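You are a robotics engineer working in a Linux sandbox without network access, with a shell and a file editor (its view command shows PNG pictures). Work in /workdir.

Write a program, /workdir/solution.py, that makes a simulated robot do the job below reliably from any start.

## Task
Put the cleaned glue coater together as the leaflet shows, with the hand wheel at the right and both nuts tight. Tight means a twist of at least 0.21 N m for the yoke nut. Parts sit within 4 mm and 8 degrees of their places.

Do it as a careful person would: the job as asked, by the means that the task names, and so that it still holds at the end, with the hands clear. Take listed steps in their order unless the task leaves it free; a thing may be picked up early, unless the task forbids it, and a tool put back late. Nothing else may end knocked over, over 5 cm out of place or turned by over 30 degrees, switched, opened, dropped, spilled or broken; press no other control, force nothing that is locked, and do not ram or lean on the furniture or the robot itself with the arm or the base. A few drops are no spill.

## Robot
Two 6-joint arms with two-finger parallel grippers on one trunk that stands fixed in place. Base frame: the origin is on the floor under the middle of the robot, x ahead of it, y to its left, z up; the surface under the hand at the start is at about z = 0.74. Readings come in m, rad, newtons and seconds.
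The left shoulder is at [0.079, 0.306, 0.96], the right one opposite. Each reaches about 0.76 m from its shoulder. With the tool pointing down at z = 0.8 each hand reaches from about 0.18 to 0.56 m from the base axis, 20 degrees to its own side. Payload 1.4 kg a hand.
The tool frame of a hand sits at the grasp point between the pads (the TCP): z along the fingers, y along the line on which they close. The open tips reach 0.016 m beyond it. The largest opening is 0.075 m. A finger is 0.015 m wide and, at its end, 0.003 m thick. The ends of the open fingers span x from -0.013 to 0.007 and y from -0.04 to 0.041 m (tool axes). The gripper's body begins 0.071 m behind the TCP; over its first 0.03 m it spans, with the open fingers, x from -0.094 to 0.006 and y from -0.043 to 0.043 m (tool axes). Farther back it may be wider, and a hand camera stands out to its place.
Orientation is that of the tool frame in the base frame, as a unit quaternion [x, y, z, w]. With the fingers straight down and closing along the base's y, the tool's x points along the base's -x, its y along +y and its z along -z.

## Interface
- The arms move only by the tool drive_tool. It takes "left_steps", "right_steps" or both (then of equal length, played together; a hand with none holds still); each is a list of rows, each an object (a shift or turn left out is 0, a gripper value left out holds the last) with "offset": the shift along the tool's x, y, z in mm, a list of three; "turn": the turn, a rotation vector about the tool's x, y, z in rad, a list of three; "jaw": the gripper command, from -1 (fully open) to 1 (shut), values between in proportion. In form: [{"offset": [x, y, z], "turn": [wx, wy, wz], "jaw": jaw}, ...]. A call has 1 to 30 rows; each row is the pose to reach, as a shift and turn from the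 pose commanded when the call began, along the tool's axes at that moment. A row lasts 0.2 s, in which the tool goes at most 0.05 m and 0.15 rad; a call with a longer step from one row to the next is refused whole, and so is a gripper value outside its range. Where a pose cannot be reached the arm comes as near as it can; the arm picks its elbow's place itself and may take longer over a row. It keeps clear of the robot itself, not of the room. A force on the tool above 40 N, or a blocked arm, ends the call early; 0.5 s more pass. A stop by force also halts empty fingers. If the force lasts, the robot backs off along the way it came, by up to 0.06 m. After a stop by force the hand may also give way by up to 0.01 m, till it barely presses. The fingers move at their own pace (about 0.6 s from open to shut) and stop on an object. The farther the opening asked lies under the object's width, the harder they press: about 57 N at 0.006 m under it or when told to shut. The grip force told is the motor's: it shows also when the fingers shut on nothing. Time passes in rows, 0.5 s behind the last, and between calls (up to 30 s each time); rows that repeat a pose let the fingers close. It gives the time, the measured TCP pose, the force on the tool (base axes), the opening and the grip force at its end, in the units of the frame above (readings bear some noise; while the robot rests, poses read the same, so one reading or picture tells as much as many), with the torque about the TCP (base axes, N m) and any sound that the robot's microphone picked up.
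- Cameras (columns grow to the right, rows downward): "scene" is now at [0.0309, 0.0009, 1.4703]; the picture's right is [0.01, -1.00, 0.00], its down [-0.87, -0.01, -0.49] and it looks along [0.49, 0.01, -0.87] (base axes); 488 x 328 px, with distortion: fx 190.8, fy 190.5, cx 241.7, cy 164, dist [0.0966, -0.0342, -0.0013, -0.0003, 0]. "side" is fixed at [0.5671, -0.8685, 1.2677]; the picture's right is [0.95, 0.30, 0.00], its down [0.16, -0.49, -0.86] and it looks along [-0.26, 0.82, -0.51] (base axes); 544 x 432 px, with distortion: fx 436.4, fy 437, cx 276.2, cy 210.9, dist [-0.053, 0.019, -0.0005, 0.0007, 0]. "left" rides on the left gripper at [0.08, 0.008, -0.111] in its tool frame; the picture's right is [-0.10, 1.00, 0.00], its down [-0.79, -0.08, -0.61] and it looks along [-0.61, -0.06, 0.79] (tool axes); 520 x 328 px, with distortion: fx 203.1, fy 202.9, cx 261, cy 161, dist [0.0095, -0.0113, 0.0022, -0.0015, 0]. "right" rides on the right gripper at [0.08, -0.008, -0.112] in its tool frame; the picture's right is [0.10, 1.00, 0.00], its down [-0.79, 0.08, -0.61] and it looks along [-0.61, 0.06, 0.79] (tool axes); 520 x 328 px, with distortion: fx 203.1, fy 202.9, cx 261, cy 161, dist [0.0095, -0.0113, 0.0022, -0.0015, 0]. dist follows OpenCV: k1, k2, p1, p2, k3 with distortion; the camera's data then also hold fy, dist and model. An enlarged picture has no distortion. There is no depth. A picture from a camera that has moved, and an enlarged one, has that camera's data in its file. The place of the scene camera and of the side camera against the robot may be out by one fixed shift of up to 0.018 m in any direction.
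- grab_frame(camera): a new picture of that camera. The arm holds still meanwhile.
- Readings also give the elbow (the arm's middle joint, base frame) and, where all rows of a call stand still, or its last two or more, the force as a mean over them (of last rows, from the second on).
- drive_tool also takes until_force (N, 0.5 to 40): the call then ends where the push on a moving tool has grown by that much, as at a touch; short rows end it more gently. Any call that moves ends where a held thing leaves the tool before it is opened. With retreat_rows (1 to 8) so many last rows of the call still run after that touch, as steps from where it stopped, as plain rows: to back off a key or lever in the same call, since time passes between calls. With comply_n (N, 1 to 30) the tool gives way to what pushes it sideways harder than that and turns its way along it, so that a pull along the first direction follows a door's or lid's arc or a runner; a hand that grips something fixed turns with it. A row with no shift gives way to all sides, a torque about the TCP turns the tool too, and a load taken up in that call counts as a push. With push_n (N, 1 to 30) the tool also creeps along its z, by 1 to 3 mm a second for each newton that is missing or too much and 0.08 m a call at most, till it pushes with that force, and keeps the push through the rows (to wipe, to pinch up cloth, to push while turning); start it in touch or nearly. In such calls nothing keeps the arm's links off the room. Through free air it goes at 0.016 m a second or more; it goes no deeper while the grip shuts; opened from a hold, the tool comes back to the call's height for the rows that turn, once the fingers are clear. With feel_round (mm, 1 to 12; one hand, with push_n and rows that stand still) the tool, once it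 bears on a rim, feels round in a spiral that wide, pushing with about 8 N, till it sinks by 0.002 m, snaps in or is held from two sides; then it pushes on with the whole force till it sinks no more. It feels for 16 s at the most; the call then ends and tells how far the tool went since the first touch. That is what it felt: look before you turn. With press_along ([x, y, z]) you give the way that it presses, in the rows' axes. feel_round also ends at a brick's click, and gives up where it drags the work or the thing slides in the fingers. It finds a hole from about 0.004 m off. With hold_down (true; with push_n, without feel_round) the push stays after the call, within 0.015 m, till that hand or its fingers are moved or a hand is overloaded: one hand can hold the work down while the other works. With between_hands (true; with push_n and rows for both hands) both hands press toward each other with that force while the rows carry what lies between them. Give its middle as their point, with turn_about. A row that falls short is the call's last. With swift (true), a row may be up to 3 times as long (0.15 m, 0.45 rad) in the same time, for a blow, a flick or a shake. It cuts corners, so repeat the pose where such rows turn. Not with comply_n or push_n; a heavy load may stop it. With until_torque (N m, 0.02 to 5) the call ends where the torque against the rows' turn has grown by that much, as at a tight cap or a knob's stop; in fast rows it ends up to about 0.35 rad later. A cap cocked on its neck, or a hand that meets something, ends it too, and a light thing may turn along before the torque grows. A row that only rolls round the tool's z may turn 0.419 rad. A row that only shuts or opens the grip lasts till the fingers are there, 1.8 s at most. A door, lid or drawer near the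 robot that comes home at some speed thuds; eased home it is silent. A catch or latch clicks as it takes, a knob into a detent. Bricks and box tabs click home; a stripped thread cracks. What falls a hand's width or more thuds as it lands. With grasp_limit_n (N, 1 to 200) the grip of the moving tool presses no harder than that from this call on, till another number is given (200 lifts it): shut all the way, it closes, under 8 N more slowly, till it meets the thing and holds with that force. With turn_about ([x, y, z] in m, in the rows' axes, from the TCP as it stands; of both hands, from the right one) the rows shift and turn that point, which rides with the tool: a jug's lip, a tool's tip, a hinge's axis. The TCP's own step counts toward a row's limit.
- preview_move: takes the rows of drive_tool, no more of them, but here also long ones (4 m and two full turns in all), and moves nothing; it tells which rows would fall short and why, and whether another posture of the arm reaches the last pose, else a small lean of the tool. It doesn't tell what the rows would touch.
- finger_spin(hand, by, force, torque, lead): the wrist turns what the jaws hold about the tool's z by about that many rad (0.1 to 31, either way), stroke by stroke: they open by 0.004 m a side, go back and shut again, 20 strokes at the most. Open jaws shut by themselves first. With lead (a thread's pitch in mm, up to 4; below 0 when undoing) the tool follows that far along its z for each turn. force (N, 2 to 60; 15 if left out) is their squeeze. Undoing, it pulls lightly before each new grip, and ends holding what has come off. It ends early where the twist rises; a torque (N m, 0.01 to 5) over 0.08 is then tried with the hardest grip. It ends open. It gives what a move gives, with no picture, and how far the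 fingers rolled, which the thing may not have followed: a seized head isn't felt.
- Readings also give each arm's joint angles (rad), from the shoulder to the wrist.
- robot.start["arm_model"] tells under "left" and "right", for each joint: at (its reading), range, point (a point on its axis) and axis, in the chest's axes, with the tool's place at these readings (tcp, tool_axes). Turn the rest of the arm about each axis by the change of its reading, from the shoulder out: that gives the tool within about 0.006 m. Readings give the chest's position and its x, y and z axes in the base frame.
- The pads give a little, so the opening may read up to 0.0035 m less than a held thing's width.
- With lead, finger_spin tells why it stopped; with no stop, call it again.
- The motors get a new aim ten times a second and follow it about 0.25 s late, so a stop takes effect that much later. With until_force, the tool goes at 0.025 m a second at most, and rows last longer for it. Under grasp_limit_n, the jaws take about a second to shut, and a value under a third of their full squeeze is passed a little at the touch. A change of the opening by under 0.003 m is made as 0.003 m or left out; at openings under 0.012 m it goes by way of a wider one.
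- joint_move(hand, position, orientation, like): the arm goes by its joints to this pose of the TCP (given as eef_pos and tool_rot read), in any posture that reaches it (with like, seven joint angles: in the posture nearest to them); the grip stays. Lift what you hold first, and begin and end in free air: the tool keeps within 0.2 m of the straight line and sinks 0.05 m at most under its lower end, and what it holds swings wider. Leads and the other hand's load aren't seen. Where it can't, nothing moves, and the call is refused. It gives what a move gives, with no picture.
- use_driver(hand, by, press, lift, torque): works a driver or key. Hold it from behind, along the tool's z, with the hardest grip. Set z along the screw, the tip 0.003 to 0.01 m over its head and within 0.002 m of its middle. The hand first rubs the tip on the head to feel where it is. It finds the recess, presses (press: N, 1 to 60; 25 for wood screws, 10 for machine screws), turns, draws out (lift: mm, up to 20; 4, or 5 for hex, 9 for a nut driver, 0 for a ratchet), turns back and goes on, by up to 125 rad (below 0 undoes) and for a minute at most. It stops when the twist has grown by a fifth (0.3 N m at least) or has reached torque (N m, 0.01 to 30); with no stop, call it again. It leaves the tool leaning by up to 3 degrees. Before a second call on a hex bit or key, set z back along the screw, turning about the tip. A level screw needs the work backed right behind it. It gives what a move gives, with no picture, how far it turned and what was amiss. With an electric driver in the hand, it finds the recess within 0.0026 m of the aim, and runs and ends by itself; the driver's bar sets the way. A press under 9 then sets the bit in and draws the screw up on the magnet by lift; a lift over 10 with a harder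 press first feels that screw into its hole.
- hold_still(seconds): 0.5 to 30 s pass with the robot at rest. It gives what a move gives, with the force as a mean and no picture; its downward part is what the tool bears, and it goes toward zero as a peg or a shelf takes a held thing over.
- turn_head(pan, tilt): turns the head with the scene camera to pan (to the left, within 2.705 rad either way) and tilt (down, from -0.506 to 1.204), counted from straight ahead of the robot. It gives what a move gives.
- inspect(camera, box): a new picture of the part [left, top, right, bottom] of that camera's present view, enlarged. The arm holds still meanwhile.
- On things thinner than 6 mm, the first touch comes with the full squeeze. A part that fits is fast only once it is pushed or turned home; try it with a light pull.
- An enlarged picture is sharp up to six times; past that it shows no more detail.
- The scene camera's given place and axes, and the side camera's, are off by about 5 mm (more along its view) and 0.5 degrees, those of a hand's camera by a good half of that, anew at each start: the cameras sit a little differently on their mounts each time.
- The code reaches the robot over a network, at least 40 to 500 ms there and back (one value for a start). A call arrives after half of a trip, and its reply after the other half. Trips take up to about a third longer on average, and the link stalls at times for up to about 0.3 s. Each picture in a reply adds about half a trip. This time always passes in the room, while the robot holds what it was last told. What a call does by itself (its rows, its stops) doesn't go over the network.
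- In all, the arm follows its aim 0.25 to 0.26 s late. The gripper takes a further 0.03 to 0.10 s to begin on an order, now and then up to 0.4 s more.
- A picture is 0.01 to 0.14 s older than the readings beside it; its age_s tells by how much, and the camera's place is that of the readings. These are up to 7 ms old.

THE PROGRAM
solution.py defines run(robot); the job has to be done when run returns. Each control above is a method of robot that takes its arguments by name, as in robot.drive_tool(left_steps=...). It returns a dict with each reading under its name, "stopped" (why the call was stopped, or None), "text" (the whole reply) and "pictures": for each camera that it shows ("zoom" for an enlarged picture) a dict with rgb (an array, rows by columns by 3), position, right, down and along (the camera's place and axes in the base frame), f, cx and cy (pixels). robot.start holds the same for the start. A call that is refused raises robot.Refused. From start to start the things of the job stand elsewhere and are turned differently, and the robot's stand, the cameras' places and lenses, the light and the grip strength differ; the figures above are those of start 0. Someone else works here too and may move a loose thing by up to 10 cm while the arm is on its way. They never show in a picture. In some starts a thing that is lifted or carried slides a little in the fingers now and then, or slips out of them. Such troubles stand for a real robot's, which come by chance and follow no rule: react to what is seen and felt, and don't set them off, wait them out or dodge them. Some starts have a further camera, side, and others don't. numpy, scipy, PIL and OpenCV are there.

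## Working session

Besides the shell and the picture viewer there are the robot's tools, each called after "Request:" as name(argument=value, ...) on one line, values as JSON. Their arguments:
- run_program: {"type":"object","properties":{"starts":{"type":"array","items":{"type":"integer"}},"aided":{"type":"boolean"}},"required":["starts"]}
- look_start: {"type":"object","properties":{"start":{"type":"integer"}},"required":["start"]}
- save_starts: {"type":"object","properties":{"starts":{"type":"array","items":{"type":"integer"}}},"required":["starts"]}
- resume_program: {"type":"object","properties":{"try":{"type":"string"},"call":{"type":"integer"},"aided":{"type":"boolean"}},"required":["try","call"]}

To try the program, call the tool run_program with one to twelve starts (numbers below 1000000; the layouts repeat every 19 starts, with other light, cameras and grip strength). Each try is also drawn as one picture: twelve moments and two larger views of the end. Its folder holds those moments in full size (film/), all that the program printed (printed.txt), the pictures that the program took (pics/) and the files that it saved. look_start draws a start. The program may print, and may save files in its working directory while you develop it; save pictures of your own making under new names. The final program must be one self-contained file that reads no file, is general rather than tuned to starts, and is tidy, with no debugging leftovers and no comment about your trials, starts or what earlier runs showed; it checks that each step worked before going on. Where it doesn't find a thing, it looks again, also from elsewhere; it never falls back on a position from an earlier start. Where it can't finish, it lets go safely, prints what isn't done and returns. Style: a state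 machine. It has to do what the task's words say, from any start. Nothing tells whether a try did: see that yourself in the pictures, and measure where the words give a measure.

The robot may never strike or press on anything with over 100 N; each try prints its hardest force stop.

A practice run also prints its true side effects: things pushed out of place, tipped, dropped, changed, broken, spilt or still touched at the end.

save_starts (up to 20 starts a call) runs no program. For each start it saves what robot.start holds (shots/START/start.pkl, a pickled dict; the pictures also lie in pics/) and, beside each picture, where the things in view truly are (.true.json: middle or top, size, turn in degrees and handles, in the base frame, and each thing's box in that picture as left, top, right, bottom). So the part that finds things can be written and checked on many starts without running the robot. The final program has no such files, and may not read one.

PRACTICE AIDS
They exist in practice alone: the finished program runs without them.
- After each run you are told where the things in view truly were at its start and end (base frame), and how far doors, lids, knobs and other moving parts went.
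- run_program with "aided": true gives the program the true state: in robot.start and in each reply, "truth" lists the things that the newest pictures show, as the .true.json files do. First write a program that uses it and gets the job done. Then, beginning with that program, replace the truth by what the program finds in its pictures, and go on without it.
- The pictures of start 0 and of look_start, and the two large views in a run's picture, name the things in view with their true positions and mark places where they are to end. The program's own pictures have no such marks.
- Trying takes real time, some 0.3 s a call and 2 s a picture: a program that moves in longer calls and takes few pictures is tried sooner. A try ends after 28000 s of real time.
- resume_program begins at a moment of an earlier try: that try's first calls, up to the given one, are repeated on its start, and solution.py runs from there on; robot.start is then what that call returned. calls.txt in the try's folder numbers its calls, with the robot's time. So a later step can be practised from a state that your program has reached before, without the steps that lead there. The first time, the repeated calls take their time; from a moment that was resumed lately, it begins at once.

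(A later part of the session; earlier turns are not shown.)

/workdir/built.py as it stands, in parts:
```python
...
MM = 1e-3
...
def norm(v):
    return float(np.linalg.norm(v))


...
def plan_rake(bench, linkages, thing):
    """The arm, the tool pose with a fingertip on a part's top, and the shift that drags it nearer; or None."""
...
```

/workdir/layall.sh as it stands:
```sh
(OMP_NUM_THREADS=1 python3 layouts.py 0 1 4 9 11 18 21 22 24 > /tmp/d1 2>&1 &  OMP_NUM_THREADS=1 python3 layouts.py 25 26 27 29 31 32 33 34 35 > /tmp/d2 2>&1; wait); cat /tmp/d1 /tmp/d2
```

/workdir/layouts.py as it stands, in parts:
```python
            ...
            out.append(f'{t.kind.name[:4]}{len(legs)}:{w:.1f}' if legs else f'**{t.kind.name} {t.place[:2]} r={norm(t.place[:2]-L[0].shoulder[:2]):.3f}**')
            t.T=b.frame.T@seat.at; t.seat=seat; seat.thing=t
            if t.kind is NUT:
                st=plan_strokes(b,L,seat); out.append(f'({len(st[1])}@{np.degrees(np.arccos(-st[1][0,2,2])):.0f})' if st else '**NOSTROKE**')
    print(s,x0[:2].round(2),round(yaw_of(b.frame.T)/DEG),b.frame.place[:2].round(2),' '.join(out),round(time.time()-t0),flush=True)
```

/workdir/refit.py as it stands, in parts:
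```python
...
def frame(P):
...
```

```bash
cd /workdir && cat src/j_job.py
```

```text
# ---------------------------------------------------------------- the job

class State(enum.Enum):
    (SURVEY, CALIBRATE, MAKE_ROOM, PULL, CHOOSE, INSPECT, RAKE, TAKE, SET_DOWN, FIT, CHECK, SCREW,
     RECOVER, SEARCH, FINISH, END) = range(16)


class Job:
    """The state machine.  Each state is a method that returns the next state."""

    PATIENCE = 14

    def __init__(self, robot):
        self.head = Head(robot)
        self.arms = [Arm(robot, hand) for hand in HANDS]
        self.linkages = [arm.linkage for arm in self.arms]
        self.steps = leaflet_steps()
        self.bench = self.thing = self.seat = self.leg = self.berth = None
        self.calibrated = self.in_doubt = False
        self.detours = self.pulls = 0
        self.slack_nuts = []

    def run(self, state=State.SURVEY):
        while state is not State.END:
            checkpoint(self, state)
            try:
                state = getattr(self, state.name.lower())()
            except Trouble as trouble:
                print(f"{state.name.lower()}: {trouble}")
                note("TROUBLE", trouble)
                self.detours += 1
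                if isinstance(trouble, Lost) and trouble.thing:
                    self.bench.give_up(trouble.thing)
                elif state in (State.FIT, State.TAKE) and not isinstance(trouble, Slipped):
                    self.leg.shun(self.bench, self.thing.kind)
                if state is State.FINISH:
                    state = State.END
                else:
                    state = State.RECOVER if self.detours < self.PATIENCE + 4 else State.FINISH
        self.report()

    @property
    def arm(self):
        return self.arms[self.leg.arm]

    def free_arm(self, index):
        """An arm, once the other one is out of its way."""
        self.arms[1 - index].park(self.bench)
        return self.arms[index]

    def nearer_arm(self, place):
        return self.free_arm(int(np.argmin([norm(place - linkage.shoulder) for linkage in self.linkages])))

    def open_seats(self):
        """The free seats of the leaflet's next step."""
        return next((free for free in ([s for s in step if not s.thing] for step in self.steps) if free), [])

    def survey(self):
        """Finds the frame, the mats, the parts and what else stands in the way."""
        for arm in self.arms:
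            arm.rise()
        self.bench = self.head.survey()
        return State.CALIBRATE

    def calibrate(self):
        """Lets each arm learn its errors against the frame."""
        bench = self.bench
        for arm in self.arms:
            calibrate(arm, bench)
            arm.park(bench)
        if follow_frame(self.head.look(extent(FRAME.shape, bench.frame.T)), bench):
            raise Trouble("the frame has moved")
        self.calibrated, self.berth = True, berth(bench)
        return State.MAKE_ROOM

    def make_room(self):
        """Takes loose parts out of the way on which the frame slides into the arms' reach."""
        bench = self.bench
        if norm(self.berth[:3, 3] - bench.frame.place) > 20 * MM and self.pulls < 3:
            bench.reserved = swept(bench.frame.T, self.berth)
            way = cKDTree(bench.reserved[:, :2])
            blocking = [t for t in bench.loose() if way.query(t.cloud[:, :2])[0].min() < 18 * MM]
            if self.clear_away(blocking):
                return State.TAKE
            if all(way.query(t.cloud[:, :2])[0].min() > 5 * MM for t in blocking):
                return State.PULL
        self.berth, bench.reserved = None, bench.reserved[:0]
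        return State.CHOOSE

    def clear_away(self, things):
        """Plans to take one of these things to a free spot; tells whether there is a way."""
        for thing in things:
            legs = plan_aside(self.bench, self.linkages, thing)
            if legs:
                self.thing, self.leg = thing, legs[0]
                return True
        return False

    def pull(self):
        """Slides the frame, which is too heavy to lift, toward the robot."""
        bench, self.thing = self.bench, self.bench.frame
        self.pulls += 1
        self.leg = plan_pull(bench, self.linkages, self.berth)
        note("PULL", bench.frame.place, self.berth[:3, 3], self.leg and (HANDS[self.leg.arm], self.leg.width, inv(bench.frame.T)[:3] @ self.leg.take[:, 3]))
        if not self.leg or not self.grasp():
            return State.MAKE_ROOM
        arm = self.arm
        start, force = arm.tool, 6.0
        goal = shifted(start, (self.berth[:3, 3] - bench.frame.place) * (1, 1, 0))
        for _ in range(30):
            here = np.r_[arm.tool[:2, 3], start[2, 3]]
            left = goal[:3, 3] - here
            if norm(left) < 4 * MM or force > 27:
                break
            step = unit(left) * min(norm(left), 15 * MM)
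            arm.press((pose(here + step, start[:3, :3]), force * unit(left) + 10 * EZ), pace=4 * MM)
            force += 150 * (here + step - arm.tool[:3, 3]) @ unit(left)
            note("  pull", force, mm(step_between(goal, arm.tool)))
        arm.relax()
        arm.relax()
        self.let_go(arm, self.leg.opening)
        find_frame(arm, bench)
        return State.MAKE_ROOM

    def choose(self):
        """Picks the leaflet's next part and the way to its seat."""
        bench, seats = self.bench, self.open_seats()
        if self.detours > self.PATIENCE or not (seats or self.slack_nuts):
            return State.FINISH
        if self.in_doubt:
            return State.SEARCH
        if self.berth is not None:
            return State.MAKE_ROOM
        if self.slack_nuts:
            return State.SCREW
        loose = bench.loose(seats[0].kind)
        if not loose:
            raise Lost(f"no {seats[0].kind.name} is in sight")
        for thing, seat in itertools.product(loose, seats):
            if not thing.inspected and norm(thing.place - apply(bench.frame.T, seat.at[:3, 3])) < 12 * MM:
                self.thing, self.seat = thing, seat
                return State.CHECK
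        plans = [(*plan(bench, self.linkages, thing, seats), thing) for thing in loose]
        legs, worth, self.thing = max(plans, key=lambda p: p[1] + 2 * (p[2] is self.thing))
        doubtful = self.thing.T[2, 2] < 0.8 and self.thing.kind in (LOWER, UPPER, NUT)
        if legs and (self.thing.inspected or not doubtful):
            self.leg = legs[0]
            note("PLAN", self.thing.kind.name, len(legs), HANDS[self.leg.arm], self.leg.width * 1000, worth, np.degrees(np.arccos(-self.leg.take[2, 2])), np.degrees(np.arccos(-self.leg.leave[2, 2])))
            return State.TAKE
        if not self.thing.inspected:
            return State.INSPECT
        self.detours += 1
        place = self.thing.place
        if min(norm(place - linkage.shoulder) for linkage in self.linkages) > 0.62:
            return State.RAKE
        if self.clear_away([t for t in bench.loose() if 0 < norm(t.place - place) < 0.07 + t.kind.shape.radius]):
            return State.TAKE
        raise Trouble(f"no way is found to bring the {self.thing.kind.name} to its place")

    def inspect(self):
        """Looks at a loose part from close by and from two sides."""
        bench, thing = self.bench, self.thing
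        arm, views = self.nearer_arm(thing.place), []
        for _ in tour(arm, bench, thing, 4):
            views.append(arm.look(extent(thing.kind.shape, thing.T), 30 * MM))
            if len(views) == 2:
                break
        found = recognise(views, bench, thing, 30 * MM)
        if found.share < 0.42:
            raise Lost(f"the {thing.kind.name} is not where it was", thing)
        thing.T, thing.inspected = found.T, True
        return State.CHOOSE

    def rake(self):
        """Drags a part that lies out of the fingers' reach nearer, with a fingertip on its top."""
        bench, thing = self.bench, self.thing
        way = plan_rake(bench, self.linkages, thing)
        if not way:
            raise Trouble(f"the {thing.kind.name} is out of reach")
        arm, touch, drag = self.free_arm(way[0]), way[1], way[2]
        note("RAKE", drag / MM, np.degrees(np.arccos(-touch[2, 2])), arm.linkage.joints(touch))
        arm.opening = 0.0
        arm.travel(bench, shifted(touch, 20 * MM * EZ + 20 * MM * unit(drag)))
        found = recognise([arm.look(extent(thing.kind.shape, thing.T), 15 * MM)], bench, thing, 12 * MM)
        miss = found.T[:3, 3] - thing.place
        if found.share < 0.4 or norm(miss) > 15 * MM:
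            raise Lost(f"the {thing.kind.name} is not where it was", thing)
        touch = shifted(touch, miss)
        arm.move(shifted(touch, 14 * MM * EZ), shifted(touch, 5 * MM * EZ), pace=4 * MM)
        arm.settle(shifted(touch, 5 * MM * EZ))
        note("  over", mm(step_between(touch, arm.tool)))
        arm.press((touch, -3 * EZ), pace=2 * MM)
        note("  touch", mm(step_between(touch, arm.tool)))
        arm.press((shifted(touch, drag), 2 * unit(drag) - 3 * EZ), pace=3 * MM)
        note("  dragged", mm(step_between(touch, arm.tool)))
        arm.press((shifted(arm.tool, 25 * MM * EZ), NO_PUSH))
        thing.T = shifted(found.T, drag / 2)
        return State.INSPECT

    def grasp(self):
        """Looks at the thing from close by and shuts the fingers on it, unless it lies otherwise than planned."""
        bench, thing, leg = self.bench, self.thing, self.leg
        arm, hold = self.free_arm(leg.arm), inv(thing.T) @ leg.take
        arm.opening = leg.opening
        arm.travel(bench, backed(leg.take, STAND_OFF))
        found = measure_loose(arm, bench, thing)
        miss = step_between(thing.T, found)
        thing.T = found
        if norm(miss[:3]) > 8 * MM or norm(miss[3:]) > 8 * DEG:
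            self.detours += 0.5
            return False
        goal = thing.T @ hold
        arm.move(backed(goal, 35 * MM), backed(goal, 20 * MM), goal, pace=6 * MM)
        arm.settle(goal)
        note("  settled", mm(step_between(goal, arm.tool)))
        arm.grip = inv(arm.tool) @ thing.T
        arm.grip[1, 3] = inv(hold)[1, 3]
        arm.set_jaws(0.0)
        note("  gap", arm.gap / MM, leg.width / MM)
        arm.held, arm.held_gap = thing, arm.gap
        if abs(arm.gap - leg.width + 1 * MM) > 3.5 * MM:
            self.let_go(arm, leg.opening)
            raise Trouble(f"the {thing.kind.name} does not sit right in the fingers")
        return True

    def let_go(self, arm, opening):
        if arm.held is self.bench.frame:
            self.bench.move_frame(level(arm.load))
        else:
            arm.held.T, arm.held.inspected = arm.load, False
        arm.held = None
        arm.relax()
        arm.set_jaws(opening)
        if arm.gap < opening - 1.5 * MM:
            arm.set_jaws(arm.gap - 3 * MM)
        arm.withdraw()

    def take(self):
        """Picks the part up and measures it in the fingers."""
        if not self.grasp():
            return State.CHOOSE
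        arm = self.arm
        arm.move(shifted(arm.tool, self.leg.start.lift * EZ))
        view = arm.look(extent(self.thing.kind.shape, arm.load), 6 * MM)
        if not measure_grip(arm, self.bench, view, 2 * MM) and arm.gap < 3 * MM:
            raise Trouble(f"the {self.thing.kind.name} is not in the fingers")
        return State.FIT if isinstance(self.leg.goal, SeatStation) else State.SET_DOWN

    def put(self, arm, rest, tool):
        """Sets the held part down in a pose that the tool was to reach."""
        thing = arm.held
        goal = thing.kind.nearest(rest, tool @ arm.grip)
        if thing.kind.axis is not None:
            goal[:3, :3] = swing(tool[:3, :3] @ arm.grip[:3, :3] @ thing.kind.axis,
                                 goal[:3, :3] @ thing.kind.axis) @ tool[:3, :3] @ arm.grip[:3, :3]
        arm.travel(self.bench, shifted(goal, LIFT * EZ) @ inv(arm.grip))
        measure_grip(arm, self.bench, arm.look(extent(thing.kind.shape, arm.load), 8 * MM), 1.5 * MM)
        arm.press((shifted(goal, -3 * MM * EZ) @ inv(arm.grip), NO_PUSH), pace=5 * MM)
        note("set down", mm(step_between(goal, arm.load)))
        self.let_go(arm, self.leg.opening)
        thing.T = shifted(goal, (thing.place - goal[:3, 3]) * (1, 1, 0))

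    def set_down(self):
        self.put(self.arm, self.leg.goal.T, self.leg.leave)
        self.detours += 1
        return State.CHOOSE

    def fit(self):
        """Brings the held part into its seat and lets go of it."""
        fitting = Fitting(self.arm, self.bench, self.leg)
        fitting.enter()
        fitting.lower()
        self.let_go(self.arm, self.leg.width + fitting.seat.spare)
        self.seat = fitting.seat
        return State.CHECK

    def check(self):
        """Looks whether the part that was let go sits in its seat."""
        bench, thing, seat = self.bench, self.thing, self.seat
        seat.tries += 1
        busy = [arm for arm in self.arms if not arm.parked]
        T = find_in_seat(busy[0] if busy else self.free_arm(seat.tries % 2), bench, thing, seat)
        if T is None:
            raise Lost(f"the {thing.kind.name} does not show in its seat", thing if seat.tries % 2 == 0 else None)
        if seat.off(inv(bench.frame.T) @ T) >= 1:
            note("NOT SEATED")
            thing.T, thing.inspected = T, True
            self.detours += 1
            return State.CHOOSE
        thing.seat, seat.thing, self.detours = seat, thing, 0
        thing.T = shifted(thing.T, (T[:3, 3] - thing.place) * (0.6, 0.6, 1 if thing.kind is NUT else 0.6))
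        if thing.kind is NUT:
            self.slack_nuts = [seat] + [t.seat for t in bench.things if t.kind is NUT and t.seat and t is not thing]
        return State.CHOOSE

    def screw(self):
        """Tightens a nut; the first one is tried again after the second."""
        seat = self.slack_nuts[0]
        strokes = plan_strokes(self.bench, self.linkages, seat)
        if not strokes:
            raise Trouble("no arm can turn the nut")
        arm, tools = strokes[int(self.detours) % len(strokes)]
        note("STROKES", arm, len(tools), np.degrees(np.arccos(-tools[0, 2, 2])))
        Screwing(self.free_arm(arm), self.bench, seat, tools).tighten()
        self.detours = 0
        self.slack_nuts.pop(0)
        return State.CHOOSE

    def recover(self):
        """Empties the hands and takes them clear of the work."""
        if not self.calibrated:
            return State.SURVEY
        self.in_doubt = True
        for arm in self.arms:
            if not arm.parked:
                self.empty(arm)
        return State.CHOOSE

    def empty(self, arm):
        """Sets down what a hand still holds, and draws the hand back."""
        bench, thing = self.bench, arm.held
        arm.relax()
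        if thing is bench.frame:
            return self.let_go(arm, self.leg.opening)
        if thing and arm.gap < 3 * MM:
            view = arm.look(extent(thing.kind.shape, arm.load), 8 * MM)
            if self.leg.width > 6 * MM or not measure_grip(arm, bench, view, 2 * MM):
                bench.things.remove(thing)
                thing = arm.held = None
        if not thing:
            if arm.opening < arm.gap - 3 * MM:
                arm.set_jaws(min(arm.gap + 12 * MM, WIDEST))
            return arm.withdraw(35 * MM)
        lift = bench.frame.place[2] + STUD_TOP * MM + 10 * MM if bench.in_frame(arm.load) else TABLE_Z + LIFT
        arm.press((shifted(arm.tool, max(lift - thing.kind.lowest(arm.load), 0) * EZ), NO_PUSH), pace=5 * MM)
        measure_grip(arm, bench, arm.look(extent(thing.kind.shape, arm.load), 10 * MM), 3 * MM)
        rest = plan_release(bench, arm.linkage, thing, arm.grip, self.leg.opening, self.leg.start.T)
        if not rest:
            raise Trouble(f"there is no place to set the {thing.kind.name} down")
        self.put(arm, *rest)

    def search(self):
        """Looks over the bench anew with the head and, for a part that it does not see, with the hands."""
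        bench = self.bench
        for arm in self.arms:
            arm.park(bench)
        view = self.head.look(WORK_AREA.corners)
        if follow_frame(view, bench) and len(bench.assembly()) == 1:
            self.berth, self.pulls = berth(bench), 0
        review(view, bench)
        self.in_doubt, seats = False, self.open_seats()
        around = apply(bench.frame.T, np.array([(0, 0.1, 0), (0, -0.1, 0), (0.13, 0, 0), (-0.13, 0, 0)]))
        for place in [*around, *(apply(T, (x, 0, 0)) for T in bench.mats for x in (-0.1, 0.12))]:
            if not seats or bench.loose(seats[0].kind):
                break
            arm, probe = self.nearer_arm(place), Thing(SLEEVE, pose(place + 0.02 * EZ))
            for _ in tour(arm, bench, probe, 1):
                Scan(arm.look(place[None], 0.12), bench).add_missing()
        return State.CHOOSE

    def finish(self):
        """Leaves both hands empty and clear of the work."""
        for arm in self.arms if self.bench else ():
            if arm.held:
                below = self.bench.height_of(arm.held.kind, arm.load) if arm.held is not self.bench.frame else 0
                for _ in range(int(below / (5 * MM)) + 2):
                    height = arm.tool[2, 3]
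                    arm.press((shifted(arm.tool, -5 * MM * EZ), NO_PUSH))
                    if height - arm.tool[2, 3] < 1.5 * MM:
                        break
                self.let_go(arm, self.leg.opening)
            arm.park(self.bench)
        return State.END

    def report(self):
        missing = [seat.kind.name for step in self.steps for seat in step if not seat.thing]
        missing += ["tightening a nut"] * len(self.slack_nuts)
        print("Not done: " + ", ".join(missing) if missing else "The glue coater is together and both nuts are tight.")
```

```bash
cd /workdir && cat src/e_plan.py src/x_dev.py && cat pans.py
```

```text
# ---------------------------------------------------------------- choosing grips

STAND_OFF = 55 * MM
LIFT = 30 * MM
LEG_COST = 1.6
STROKE_OPENING = 46 * MM
STROKE_STEP = 7.5 * DEG


def ease(slack):
    """Worth of a posture with so much slack in its tightest joint."""
    return np.where(slack > 0.04, -4 * np.maximum(0.28 - slack, 0), -np.inf)


def roominess(apart, above):
    """Worth of so much room to other things and to the ground."""
    worth = -np.maximum(9 * MM - apart, 0) / (6 * MM) - np.maximum(4.5 * MM - above, 0) / (4 * MM)
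    worth -= np.maximum(2 * MM - apart, 0) / (1 * MM)
    return np.where((apart > 0.6 * MM) & (above > 2.4 * MM), worth, -np.inf)


def outlook(tools):
    """Worth of the hand camera's view, which should come from above."""
    down = tools[:, 2, :3] @ unit((0.08, 0, -0.111))
    return -1.8 * np.maximum(0.72 - down, 0)


class Station:
    """A pose of a part, and what each grip of each arm is worth there.

    scores (arm, look-alike pose, grip) start from the reach alone and fall as
    they are checked against the things around.
    """

    def __init__(self, bench, linkages, kind, T, cloud, grips=None):
        self.bench, self.linkages, self.kind, self.T, self.cloud = bench, linkages, kind, T, cloud
        self.grips = grips or kind.grips
        self.lift = LIFT
        if kind is not FRAME and bench.in_frame(T):
            self.lift = max(bench.frame.place[2] + (STUD_TOP + 12) * MM - kind.lowest(T), LIFT)
        self.poses = T @ kind.alike
        self.scores = np.full((len(linkages), len(kind.alike), len(self.grips.G)), -np.inf, np.float32)
        self.checked = np.zeros(self.scores.shape, bool)
        alike, grip = np.nonzero(self._off_the_ground())
        tools = self.poses[alike] @ self.grips.G[grip]
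        for arm, linkage in enumerate(linkages):
            slack, live = np.full(len(tools), np.inf), np.arange(len(tools))
            for move in self.moves():
                slack[live] = np.minimum(slack[live], linkage.slack(linkage.joints(move(tools[live]))))
                live = live[slack[live] > 0]
            self.scores[arm, alike, grip] = ease(slack) + outlook(tools)

    def moves(self):
        return (lambda T: T, lambda T: backed(T, STAND_OFF), lambda T: shifted(T, self.lift * EZ))

    def _off_the_ground(self):
        up = np.einsum("sj,njk->snk", self.poses[:, 2], self.grips.G)
        fingers = (up[..., :3] @ (FINGER_CORNERS * (1, 0, 1)).T
                   - np.abs(up[..., 1:2]) * (FINGER_CORNERS[:, 1] + self.grips.opening[:, None] / 2))
        lowest = up[..., 3] + np.minimum(fingers.min(2), (up[..., :3] @ PALM_CORNERS.T).min(2))
        return lowest > self.bench.ground(self.T[None, :3, 3], -40 * MM)[0] + 2 * MM

    def best(self):
        return self.scores.max(1)

    def tool(self, arm, grip):
        alike = self.scores[arm, :, grip].argmax()
        return self.poses[alike] @ self.grips.G[grip]

    def check(self, arm, grips):
        """Checks each grip's best look-alike pose; tells whether the first was checked before."""
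        alike = self.scores[arm][:, grips].argmax(0)
        fresh = ~self.checked[arm, alike, grips] & np.isfinite(self.scores[arm, alike, grips])
        alike, chosen = alike[fresh], grips[fresh]
        if len(chosen):
            self.scores[arm, alike, chosen] += self.room(arm, self.poses[alike] @ self.grips.G[chosen], chosen)
            self.checked[arm, alike, chosen] = True
        return not fresh[0]

    def _along(self, arm, ways, gaps):
        """Worth of the least room over several poses of each candidate."""
        worth = np.zeros(len(gaps))
        for tools in ways:
            live = np.isfinite(worth)
            if live.any():
                room = self.bench.clearance(self.linkages[arm], tools[live], gaps[live], self.cloud)
                worth[live] = np.minimum(worth[live], roominess(*room))
        return worth

    def room(self, arm, tools, grips):
        ways = [tools, backed(tools, 20 * MM), backed(tools, STAND_OFF)]
        ways += [shifted(tools, h * EZ) for h in np.arange(self.lift, 10 * MM, -25 * MM)]
        return self._along(arm, ways, self.grips.opening[grips])


class SeatStation(Station):
    """A seat in the frame; the part may be let go some way above it."""

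    def __init__(self, bench, linkages, seat, cloud):
        self.seat = seat
        self.drop = {}
        super().__init__(bench, linkages, seat.kind, bench.frame.T @ seat.at, cloud)

    def moves(self):
        seat = self.seat
        return (lambda T: shifted(T, seat.clear * EZ), lambda T: shifted(T, seat.drops[-1] * EZ),
                lambda T: backed(shifted(T, seat.drops[-1] * EZ), STAND_OFF))

    def _off_the_ground(self):
        return np.ones(self.scores.shape[1:], bool)

    def room(self, arm, tools, grips):
        seat, width = self.seat, self.grips.width[grips]
        heights = np.arange(seat.drops[-1], seat.clear + 10 * MM, 15 * MM)
        way_down = self._along(arm, [shifted(tools, h * EZ) for h in heights], width)
        worth = np.full((len(seat.drops), len(tools)), -np.inf)
        live = np.isfinite(way_down)
        for k, drop in reversed(list(enumerate(seat.drops))):
            low = shifted(tools[live], drop * EZ)
            room = self._along(arm, [backed(low, b) for b in (0, 20 * MM, STAND_OFF)], width[live] + seat.spare)
            room[self.linkages[arm].slack(self.linkages[arm].joints(low)) < 0.04] = -np.inf
            worth[k, live] = np.minimum(room, way_down[live]) - 0.5 * (k / len(seat.drops)) ** 2
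            worth[k] -= 1.2 * bool(drop and seat.outward)
            live &= np.isfinite(worth[k])
        for tool, k in zip(tools, worth.argmax(0)):
            self.drop[tool.round(5).tobytes()] = seat.drops[k]
        return worth.max(0)

    def drop_for(self, tool):
        return self.drop[tool.round(5).tobytes()]


class Leg:
    """One carry: an arm takes a part at one station and leaves it at the next."""

    def __init__(self, arm, grip, start, goal):
        self.arm, self.grip, self.start, self.goal = arm, grip, start, goal
        self.take, self.leave = start.tool(arm, grip), goal.tool(arm, grip)
        self.width, self.opening = start.grips.width[grip], start.grips.opening[grip]

    def shun(self, bench, kind):
        """Makes this grip, and those like it, worth less from now on."""
        grips = kind.grips
        alike = np.einsum("nij,ij->n", grips.G[:, :3, :3], grips.G[self.grip, :3, :3]) > 1 + 2 * np.cos(22 * DEG)
        handicap = bench.handicaps.setdefault(kind, np.zeros((len(HANDS), len(grips.G)), np.float32))
        handicap[self.arm, alike & (grips.width == self.width)] += 0.7


def chain(start, goals, rests, count, floor=-np.inf):
    """The best way from start to one of the goals in so many legs, and its worth."""
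    worth = start.grips.worth.astype(np.float32)
    layers = [[start]] + [rests] * (count - 1) + [goals]
    tables = {id(layer): np.array([s.best().ravel() for s in layer]) for layer in layers}
    each = np.tile(worth, len(start.linkages)) - np.ravel(start.bench.handicaps.get(start.kind, 0))
    for _ in range(400):
        values, holds = [np.zeros(1, np.float32)], []
        for before, after in zip(layers, layers[1:]):
            live = np.isfinite(values[-1])
            holds.append((values[-1][live, None] + tables[id(before)][live]).max(0, initial=-np.inf) + each)
            values.append((holds[-1] + tables[id(after)]).max(1) - LEG_COST)
        at, total = int(values[-1].argmax()), float(values[-1].max())
        if not total > floor:
            break
        legs, sound = [], True
        for k in reversed(range(count)):
            options = holds[k] + tables[id(layers[k + 1])][at]
            choice = int(options.argmax())
            arm, grip = divmod(choice, len(worth))
            came = int((values[k] + tables[id(layers[k])][:, choice]).argmax())
            rivals = options.reshape(-1, len(worth))[arm]
            batch = np.argsort(-rivals, kind="stable")[:min(60, np.isfinite(rivals).sum())]
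            ends = ((layers[k], came), (layers[k + 1], at))
            legs.insert(0, Leg(arm, grip, *(layer[i] for layer, i in ends)))
            for layer, i in ends:
                sound &= layer[i].check(arm, batch)
                tables[id(layer)][i] = layer[i].best().ravel()
            at = came
        if sound:
            return legs, total
    return None, -np.inf


def free_spots(bench, thing, others, count=9):
    """Level places, clear of the other points, where a part can be set down and gripped anew."""
    x, y = np.meshgrid(np.arange(0.22, 0.58, 0.02), np.arange(-0.5, 0.64, 0.02))
    spots = np.c_[x.ravel(), y.ravel(), 0 * x.ravel()]
    size = min(thing.kind.shape.radius, 0.035)
    height = bench.ground(spots, size + 10 * MM)
    level = height == bench.ground(spots, -size - 10 * MM)
    spots[:, 2] = height
    room = cKDTree(others[::4, :2]).query(spots[:, :2])[0] - size
    merit = np.where(level & (room > 0.025) & (bench.inside(spots) > 0.04), np.minimum(room, 0.08), -np.inf)
    merit -= 0.15 * np.hypot(spots[:, 0] - 0.36, spots[:, 1] - bench.frame.place[1])
    chosen = []
    while len(chosen) < count and np.isfinite(merit.max()):
        chosen.append(spots[merit.argmax()])
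        merit[np.linalg.norm(spots - chosen[-1], axis=1) < 0.09] = -np.inf
    return chosen


def rest_poses(bench, thing):
    """Poses in which a part can lie at the free spots."""
    others = np.vstack([bench.cloud([thing]), bench.reserved])
    kind, cloud, spots = thing.kind, cKDTree(others[::3]), free_spots(bench, thing, others)
    poses = []
    for T, spot in itertools.product(kind.stances[::2], spots):
        T = shifted(T, spot - kind.lowest(T) * EZ)
        points = apply(T, kind.cloud[::8])
        if (np.all(bench.ground(points, 6 * MM) <= spot[2]) and bench.inside(points).min() > -0.02
                and cloud.query(points)[0].min() > 15 * MM):
            poses.append(T)
    return poses


def plan(bench, linkages, thing, seats):
    """The legs that bring a part into one of the seats, or None."""
    cloud = bench.cloud([thing])
    start = Station(bench, linkages, thing.kind, thing.T, cloud)
    goals = [SeatStation(bench, linkages, seat, cloud) for seat in seats]
    legs, worth = chain(start, goals, [], 1)
    rests = None
    for count in (2, 3):
        if worth < -count * LEG_COST - 1.0:
            if rests is None:
                rests = [Station(bench, linkages, thing.kind, T, cloud) for T in rest_poses(bench, thing)]
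            if rests:
                other, other_worth = chain(start, goals, rests, count, worth)
                if other:
                    legs, worth = other, other_worth
    return legs, worth


def plan_aside(bench, linkages, thing):
    """The leg that takes a part to a free spot, or None."""
    cloud = bench.cloud([thing])
    rests = [Station(bench, linkages, thing.kind, T, cloud) for T in rest_poses(bench, thing)]
    return chain(Station(bench, linkages, thing.kind, thing.T, cloud), rests, [], 1)[0] if rests else None


def plan_release(bench, linkage, thing, grip, opening, origin):
    """A pose in which a part can be let go as it is held, and that of the tool there; or None.

    That is where it came from or at a free spot, and else a little above them.
    """
    held = types.SimpleNamespace(G=inv(grip)[None], opening=np.array([opening]))
    cloud, best, merit = bench.cloud([thing]), None, -np.inf
    places = rest_poses(bench, thing) + [origin] * (not bench.in_frame(origin))
    for height in np.array([0, 5, 10, 18]) * MM:
        for T in places:
            rest = Station(bench, [linkage], thing.kind, shifted(T, height * EZ), cloud, held)
            rest.scores += 2 * (T[2, 2] > 0.99)
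            while rest.best().max() > merit and not rest.check(0, np.array([0])):
                pass
            if rest.best().max() > merit:
                best, merit = (rest.T, rest.tool(0, 0)), rest.best().max()
        if best:
            break
    return best


def plan_rake(bench, linkages, thing):
    """The arm, the tool pose with a fingertip on a part's top, and the shift that drags it nearer; or None."""
    cloud, points = bench.cloud([thing]), thing.cloud
    tree, top = cKDTree(cloud[::3]), points[points[:, 2] > points[:, 2].max() - 2.5 * MM]
    arm = int(np.argmin([norm(thing.place - linkage.shoulder) for linkage in linkages]))
    linkage, drag, gain = linkages[arm], None, 6 * MM
    inward = unit((linkage.shoulder - thing.place) * (1, 1, 0))
    for angle in np.array([0, -20, 20, -40, 40]) * DEG:
        for length in np.arange(8, 61, 4) * MM:
            moved = points[::6] + length * rot(EZ * angle) @ inward
            if (bench.ground(moved, 3 * MM).max() > points[:, 2].min() + 5 * MM
                    or tree.query(moved)[0].min() < min(8 * MM, tree.query(points[::6])[0].min() - MM)):
                break
            if length * np.cos(angle) ** 3 > gain:
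                drag, gain = length * rot(EZ * angle) @ inward, length * np.cos(angle) ** 3
    if drag is None:
        return None
    tools = np.array([turn(EZ, np.arctan2(-inward[1], -inward[0]) + yaw) @ turn(EY, np.pi - tilt) @ turn(EZ, roll)
                      for yaw in np.arange(-30, 31, 15) * DEG for tilt in np.arange(20, 71, 2.5) * DEG
                      for roll in np.arange(-100, 101, 10) * DEG])
    corners = gripper_corners(tools, 0.0)
    tips = corners[np.arange(len(tools)), corners[..., 2].argmin(1)]
    tools = shifted(tools, top.mean(0) - 4 * MM * unit(drag) - tips)[np.linalg.norm(tips, axis=1) < 25 * MM]
    worth = np.zeros(len(tools))
    for shift in (0 * drag, drag, 20 * MM * EZ):
        moved = shifted(tools, shift)
        apart, above = bench.clearance(linkage, moved, 0.0, cloud)
        worth += roominess(apart, above - 3 * MM) + ease(linkage.slack(linkage.joints(moved)) + 0.04)
    return (arm, tools[worth.argmax()], drag) if np.isfinite(worth.max(initial=-np.inf)) else None


def swept(T, goal):
    """Points of the frame's base on its way to another place."""
    base = FRAME.cloud[FRAME.cloud[:, 2] < 6 * MM][::3]
    return np.vstack([apply(blend(T, goal, share), base) for share in np.linspace(0, 1, 9)])


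def berth(bench):
    """The best place in both arms' reach to which the frame can slide without meeting a mat."""
    T = bench.frame.T
    corners = box(*np.c_[FRAME.shape.low, FRAME.shape.high].ravel())[::2]
    edge = np.linspace(corners[[0, 1, 3, 2]], corners[[1, 3, 2, 0]], 12).reshape(-1, 3)
    near = [cKDTree(t.cloud[::6, :2]) for t in bench.things[1:] if abs(t.place[1] - T[1, 3]) < 0.3]
    best, merit = T, -np.inf
    for shift in itertools.product(np.arange(0, -0.26, -0.01), np.arange(-0.1, 0.11, 0.01), [0]):
        goal = shifted(T, shift)
        way = apply(T, edge) + np.linspace(0.15, 1, 7)[:, None, None] * shift
        room = sum(np.all(bench.ground(way, swell) == TABLE_Z) for swell in (4 * MM, 12 * MM, 20 * MM))
        worth = 0.012 * room - abs(goal[0, 3] - 0.39) - 0.25 * abs(goal[1, 3] - 0.03) - 0.1 * abs(shift[1])
        if room and bench.inside(way[-1]).min() > 0.012 and worth > merit:
            worth -= 0.025 * sum(tree.query(way[..., :2])[0].min() < 21 * MM for tree in near)
            if worth > merit:
                best, merit = goal, worth
    return best


def plan_pull(bench, linkages, goal):
    """The leg that slides the frame to a place, or None."""
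    ends = [Station(bench, linkages, FRAME, T, bench.cloud([bench.frame])) for T in (bench.frame.T, goal)]
    way = unit(goal[:3, 3] - bench.frame.place)
    lever = (FRAME.grips.G[:, :3, 3] - (0, -18 * MM, 0)) @ goal[:3, :3].T
    ends[0].scores += 10 * lever @ way - 20 * np.abs(lever @ np.cross(EZ, way))
    legs = chain(ends[0], ends[1:], [], 1)[0]
    return legs and legs[0]


def plan_strokes(bench, linkages, seat):
    """The best strokes on a nut: each an arm and a row of tool poses that turns clockwise about the stud."""
    cloud, angles = bench.cloud([seat.thing]), np.arange(2 * np.pi, -2 * np.pi, -STROKE_STEP)
    spins, strokes = bench.frame.T @ seat.at @ hinge(3 * MM * EZ, 2, angles), []
    for tilt, (arm, linkage) in itertools.product(np.arange(-20, 51, 10) * DEG, enumerate(linkages)):
        tools = spins @ turn(EY, np.pi - tilt) @ pose((1.5 * MM, 0, -10 * MM - 2 * MM * abs(np.sin(tilt))))
        q = linkage.joints(tools)
        good = np.minimum(linkage.slack(q), linkage.slack(linkage.joints(backed(tools, 40 * MM)))) > 0.06
        if good.any():
            good[good] = bench.clearance(linkage, tools[good], STROKE_OPENING, cloud)[0] > 1.5 * MM
        good[1:] &= np.abs(np.diff(q, axis=0)).max(1) < 0.3
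        first, last = max(np.flatnonzero(np.diff(np.r_[0, good, 0])).reshape(-1, 2), key=np.diff, default=(0, 0))
        count = min(last - first, 21)
        start = (first + last - count) // 2
        if count > 3:
            strokes.append(((count - 3) * np.cos(tilt) ** 4, arm, tools[start:start + count]))
    return [stroke[1:] for stroke in sorted(strokes, key=lambda s: -s[0])[:3]]


import re, pickle, sys, time, traceback
np.set_printoptions(precision=3, suppress=True, linewidth=200)
KINDS={'coater frame':FRAME,'glue trough':TROUGH,'feed table':FEED,'steel roller':STEEL,'rubber roller':RUBBER,'yoke':YOKE,'lower bearing':LOWER,'middle bearing':MIDDLE,'upper bearing':UPPER,'spring sleeve':SLEEVE,'yoke nut':NUT}
def mm(s): return np.r_[s[:3]*1000,s[3:]/DEG].round(1)
LOG={'n':0,'f':None,'truth':{}, 'trace':[]}
def note(*a):
    if LOG['f'] is None: return
    print(LOG['n'],*[round(float(x),2) if isinstance(x,(float,np.floating)) else x for x in a],file=LOG['f'],flush=True)
class Spy:
    def __init__(s,r): s.r=r; s.start=r.start; s.Refused=r.Refused
    def __getattr__(s,name):
        def call(**kw):
            r=getattr(s.r,name)(**kw); LOG['n']+=1
            if 'truth' in r and r.get('pictures'): LOG['last']=r['truth']
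            LOG['trace'].append((name,kw,{k:v for k,v in r.items() if k!='pictures'}))
            if r.get('stopped'): note('STOPPED',r['stopped'])
            for l in r['text'].split('\n'):
                if not re.match(r'(stops so far|clock|left.|right.|chest|head pan|taken|truth|stopped)|.*f, cx and cy',l) or 'out of reach' in l: note('TEXT',l[:200])
            return r
        return call
LOG['fits']=[]; LOG['follow']=[]; LOG['jpg']={}
_fit=fit
def fit(views,bodies,T,known=None,reach=3*MM,screens=(),anchor=None,most=500):
    r=_fit(views,bodies,T,known,reach,screens,anchor,most)
    if LOG['f'] is not None:
        names={id(k.shape):n for n,k in KINDS.items()}
        for v in views:
            if not hasattr(v,'key'):
                v.key=len(LOG['jpg']); LOG['jpg'][v.key]=(LOG['n'],cv2.imencode('.jpg',v.rgb,[cv2.IMWRITE_JPEG_QUALITY,96])[1],v.f,v.centre,v.T)
        sc={id(FINGER_SCREENS[1]):'f1',id(FINGER_SCREENS[-1]):'f-1',id(PALM_SCREEN):'palm',**names}
        for v in views: LOG['jpg'][v.key]=LOG['jpg'][v.key][:4]+(v.T,[(sc.get(id(s)),p,w) for s,p,w in v.screens])
        LOG['fits'].append((LOG['n'],[v.key for v in views],[(names.get(id(s)),p) for s,p in bodies],T,r.T,r.share,r.score,[(sc.get(id(s)),p,w) for s,p,w in screens],known))
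    return r
_follow=Arm.follow
def follow(self,path,push=None):
    q0=self.q.copy(); lag=self.lag.copy(); n=LOG['n']
    _follow(self,path,push); free=push is None
    LOG['follow'].append((n,self.hand,q0,np.array(path),self.aim,self.q.copy(),lag,self.held.kind.name if self.held else None,self._yielding(self.q,NO_PUSH),free,push))
Arm.follow=follow
def dump(): pickle.dump({k:LOG[k] for k in('trace','fits','follow','jpg')},open('trace.pkl','wb'))
def tp(t):
    k=KINDS[t['name']]; T=pose(t['centre'],rot(EZ*t['yaw']*DEG)); c=(k.shape.low+k.shape.high)/2
    return k,T@pose(-c+(1.5e-3*EZ+0*c if 0 else 0)) if k is not FRAME else T@pose((0,0.0178,-0.074))
_map=map_bench
def map_bench(view,frame):
    if LOG['f'] not in (None,sys.stdout): pickle.dump((view.rgb,view.f,view.centre,view.T,LOG.get('last')),open('pano.pkl','wb'))
    return _map(view,frame)
def truth_note(job):
    robot=job.head.robot; robot.grab_frame(camera='side' if 'side' in robot.start['pictures'] else 'scene'); fr=[t for t in LOG['last'] if t['name']=='coater frame']
    F=tp(fr[0])[1] if fr else job.bench.frame.T
    for t in LOG['last']:
        if job.thing and KINDS.get(t['name']) is job.thing.kind:
            p=apply(inv(F),np.array(t['centre']))
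            if t['name']=='coater frame': note('   TRUE',F[:3,3],t['yaw'],t['tilt'],'believed',job.bench.frame.place,yaw_of(job.bench.frame.T)/DEG)
            elif LOG.get('state') is State.RAKE: note('   TRUE',t['name'],t['centre'],t['tilt'])
            elif abs(p[0])<0.13 and abs(p[1])<0.1: note('   TRUE',t['name'],(p*1000).round(0),(t['yaw']-yaw_of(F)/DEG+180)%360-180,t['tilt'])
class Pk(pickle.Pickler):
    def persistent_id(s,o):
        if isinstance(o,Kind): return [n for n,k in KINDS.items() if k is o][0]
        if isinstance(o,Spy): return 'robot'
        if isinstance(o,View): return None
    def reducer_override(s,o):
        if type(o).__module__==Job.__module__ and not isinstance(o,(type,Kind,enum.Enum)) and hasattr(o,'__dict__') and not callable(o):
            d={k:v for k,v in o.__dict__.items() if k not in('scores','checked','grips','cloud','_tones','rgb')}
            return (__import__('types').SimpleNamespace,(),{**d,'_cls':type(o).__name__})
        return NotImplemented
def revive(o,seen):
    if id(o) in seen: return seen[id(o)]
    if type(o).__name__=='SimpleNamespace':
        n=seen[id(o)]=object.__new__(globals()[o._cls])
        for k,v in o.__dict__.items():
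            if k!='_cls': setattr(n,k,revive(v,seen))
        return n
    if isinstance(o,list):
        n=seen[id(o)]=[]; n+=[revive(v,seen) for v in o]; return n
    return o
def thaw(path,robot):
    class Un(pickle.Unpickler):
        def persistent_load(s,p): return robot if p=='robot' else KINDS[p]
    job,state,n=Un(open(path,'rb')).load()
    job=revive(job,{})
    for a,b in zip(sum(job.steps,[]),sum(leaflet_steps(),[])):
        a.__dict__.update({k:v for k,v in b.__dict__.items() if k not in('thing','tries')})
    job.bench.mats=[m[0] if isinstance(m,tuple) else m for m in job.bench.mats]
    for l in job.linkages: l.__dict__.setdefault('drift',np.eye(4))
    for k,v in Job.DEFAULTS.items(): job.__dict__.setdefault(k,v)
    return job,State[state],n
def checkpoint(job,state):
    if LOG.get('state') in(State.CHECK,State.PULL,State.RAKE) and 'last' in LOG: truth_note(job)
    LOG['state']=state; note('STATE',state.name)
    Pk(open(f'ck_{LOG["n"]}.pkl','wb')).dump((job,state.name,LOG['n']))
Job.DEFAULTS={}
RESUME=None
def run(robot):
    LOG['f']=open('notes.txt','w'); robot=Spy(robot)
    try:
        if RESUME:
            job,state,LOG['n']=thaw(RESUME,robot)
        else: job,state=Job(robot),State.SURVEY
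        job.run(state)
    except Exception: note(traceback.format_exc()); print('crash')
    dump()
from dev import *
def panos(pat='*'):
    seen={}
    for p in sorted(glob.glob(f'/workdir/runs/{pat}/pano.pkl')): seen[int(p.split('start')[1].split('/')[0])]=p
    for s,p in sorted(seen.items()):
        rgb,f,c,T,tr=pickle.load(open(p,'rb')); yield s,View(dict(rgb=rgb,f=f,cx=c[0],cy=c[1]),T),tr

def load_bench(s):
    things,mats,fx,front=pickle.load(open(f'/workdir/bench/{s}.pkl','rb')); K={k.name:k for k in KINDS.values()}
    b=Bench(Thing(FRAME,things[0][1])); b.things+=[Thing(K[n],T) for n,T in things[1:]]; b.mats,b.fixtures,b.front=mats,fx,front
    return b
def spot0(v):
    T=spot_frame(v,[(FRAME.shape,ALONE)])
    if T is None: return None
    v.carry(level(T)@inv(T)); return level(T)
```

```bash
cd /workdir && python3 - <<'E'
s=open('layouts.py').read()
s=s.replace("out.append(f'({len(st[1])}@{np.degrees(np.arccos(-st[1][0,2,2])):.0f})' if st else '**NOSTROKE**')","out.append(f'({len(st[0][1])}@{np.degrees(np.arccos(-st[0][1][0,2,2])):.0f})' if st else '**NOSTROKE**')")
s=s.replace("            t.T=b.frame.T@seat.at;","            if not legs: out.append(f'rake:{(lambda w: w and (norm(w[2])/MM).round())(plan_rake(b,L,t))}')\n            t.T=b.frame.T@seat.at;")
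open('layouts.py','w').write(s)
E
ls bench; time bash layall.sh
```

```text
0.pkl
1.pkl
11.pkl
18.pkl
21.pkl
22.pkl
24.pkl
25.pkl
26.pkl
27.pkl
29.pkl
31.pkl
32.pkl
33.pkl
34.pkl
35.pkl
4.pkl
9.pkl
0 [ 0.51 -0.01] -97 [0.41 0.  ] trou1:-2.5 lowe1:-3.2 lowe1:-4.5 stee1:-3.0 midd1:-2.0 midd1:-4.2 rubb1:-1.6 uppe1:-3.5 uppe1:-4.8 slee1:-3.2 slee1:-4.3 yoke1:-2.5 nut1:-1.6 (21@0) nut1:-3.3 (21@10) feed1:-4.2 29
Traceback (most recent call last):
  File "/workdir/layouts.py", line 18, in <module>
    if not legs: out.append(f'rake:{(lambda w: w and (norm(w[2])/MM).round())(plan_rake(b,L,t))}')
                                    ~~~~~~~~~~~~~~~~~~~~~~~~~~~~~~~~~~~~~~~~~^^^^^^^^^^^^^^^^^^
  File "/workdir/layouts.py", line 18, in <lambda>
    if not legs: out.append(f'rake:{(lambda w: w and (norm(w[2])/MM).round())(plan_rake(b,L,t))}')
                                                     ^^^^^^^^^^^^^^^^^^^^^
AttributeError: 'float' object has no attribute 'round'
25 [0.54 0.02] 14 [0.43 0.03] trou1:-2.4 lowe1:-2.8 lowe2:-6.4 stee1:-2.9 midd1:-2.3 midd2:-5.9 rubb1:-1.6 uppe1:-3.6 uppe2:-6.1 slee1:-3.3 slee1:-4.2 yoke1:-3.8 nut1:-1.8 (21@0) nut1:-3.3 (20@20) feed1:-3.9 35
26 [0.5  0.13] -79 [0.39 0.12] aside:feed:True trou1:-2.3 lowe1:-3.7 lowe2:-4.6 stee1:-3.5 midd1:-2.5 midd2:-3.6 rubb1:-1.6 uppe1:-4.0 uppe2:-5.2 slee1:-3.2 slee1:-3.5 yoke1:-2.4 nut1:-2.0 (21@10) nut1:-3.3 (21@0) feed3:-9.4 39
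Traceback (most recent call last):
  File "/workdir/layouts.py", line 18, in <module>
    if not legs: out.append(f'rake:{(lambda w: w and (norm(w[2])/MM).round())(plan_rake(b,L,t))}')
                                    ~~~~~~~~~~~~~~~~~~~~~~~~~~~~~~~~~~~~~~~~~^^^^^^^^^^^^^^^^^^
  File "/workdir/layouts.py", line 18, in <lambda>
    if not legs: out.append(f'rake:{(lambda w: w and (norm(w[2])/MM).round())(plan_rake(b,L,t))}')
                                                     ^^^^^^^^^^^^^^^^^^^^^
AttributeError: 'float' object has no attribute 'round'
real	1m55.548s
user	2m59.739s
sys	0m0.908s
```

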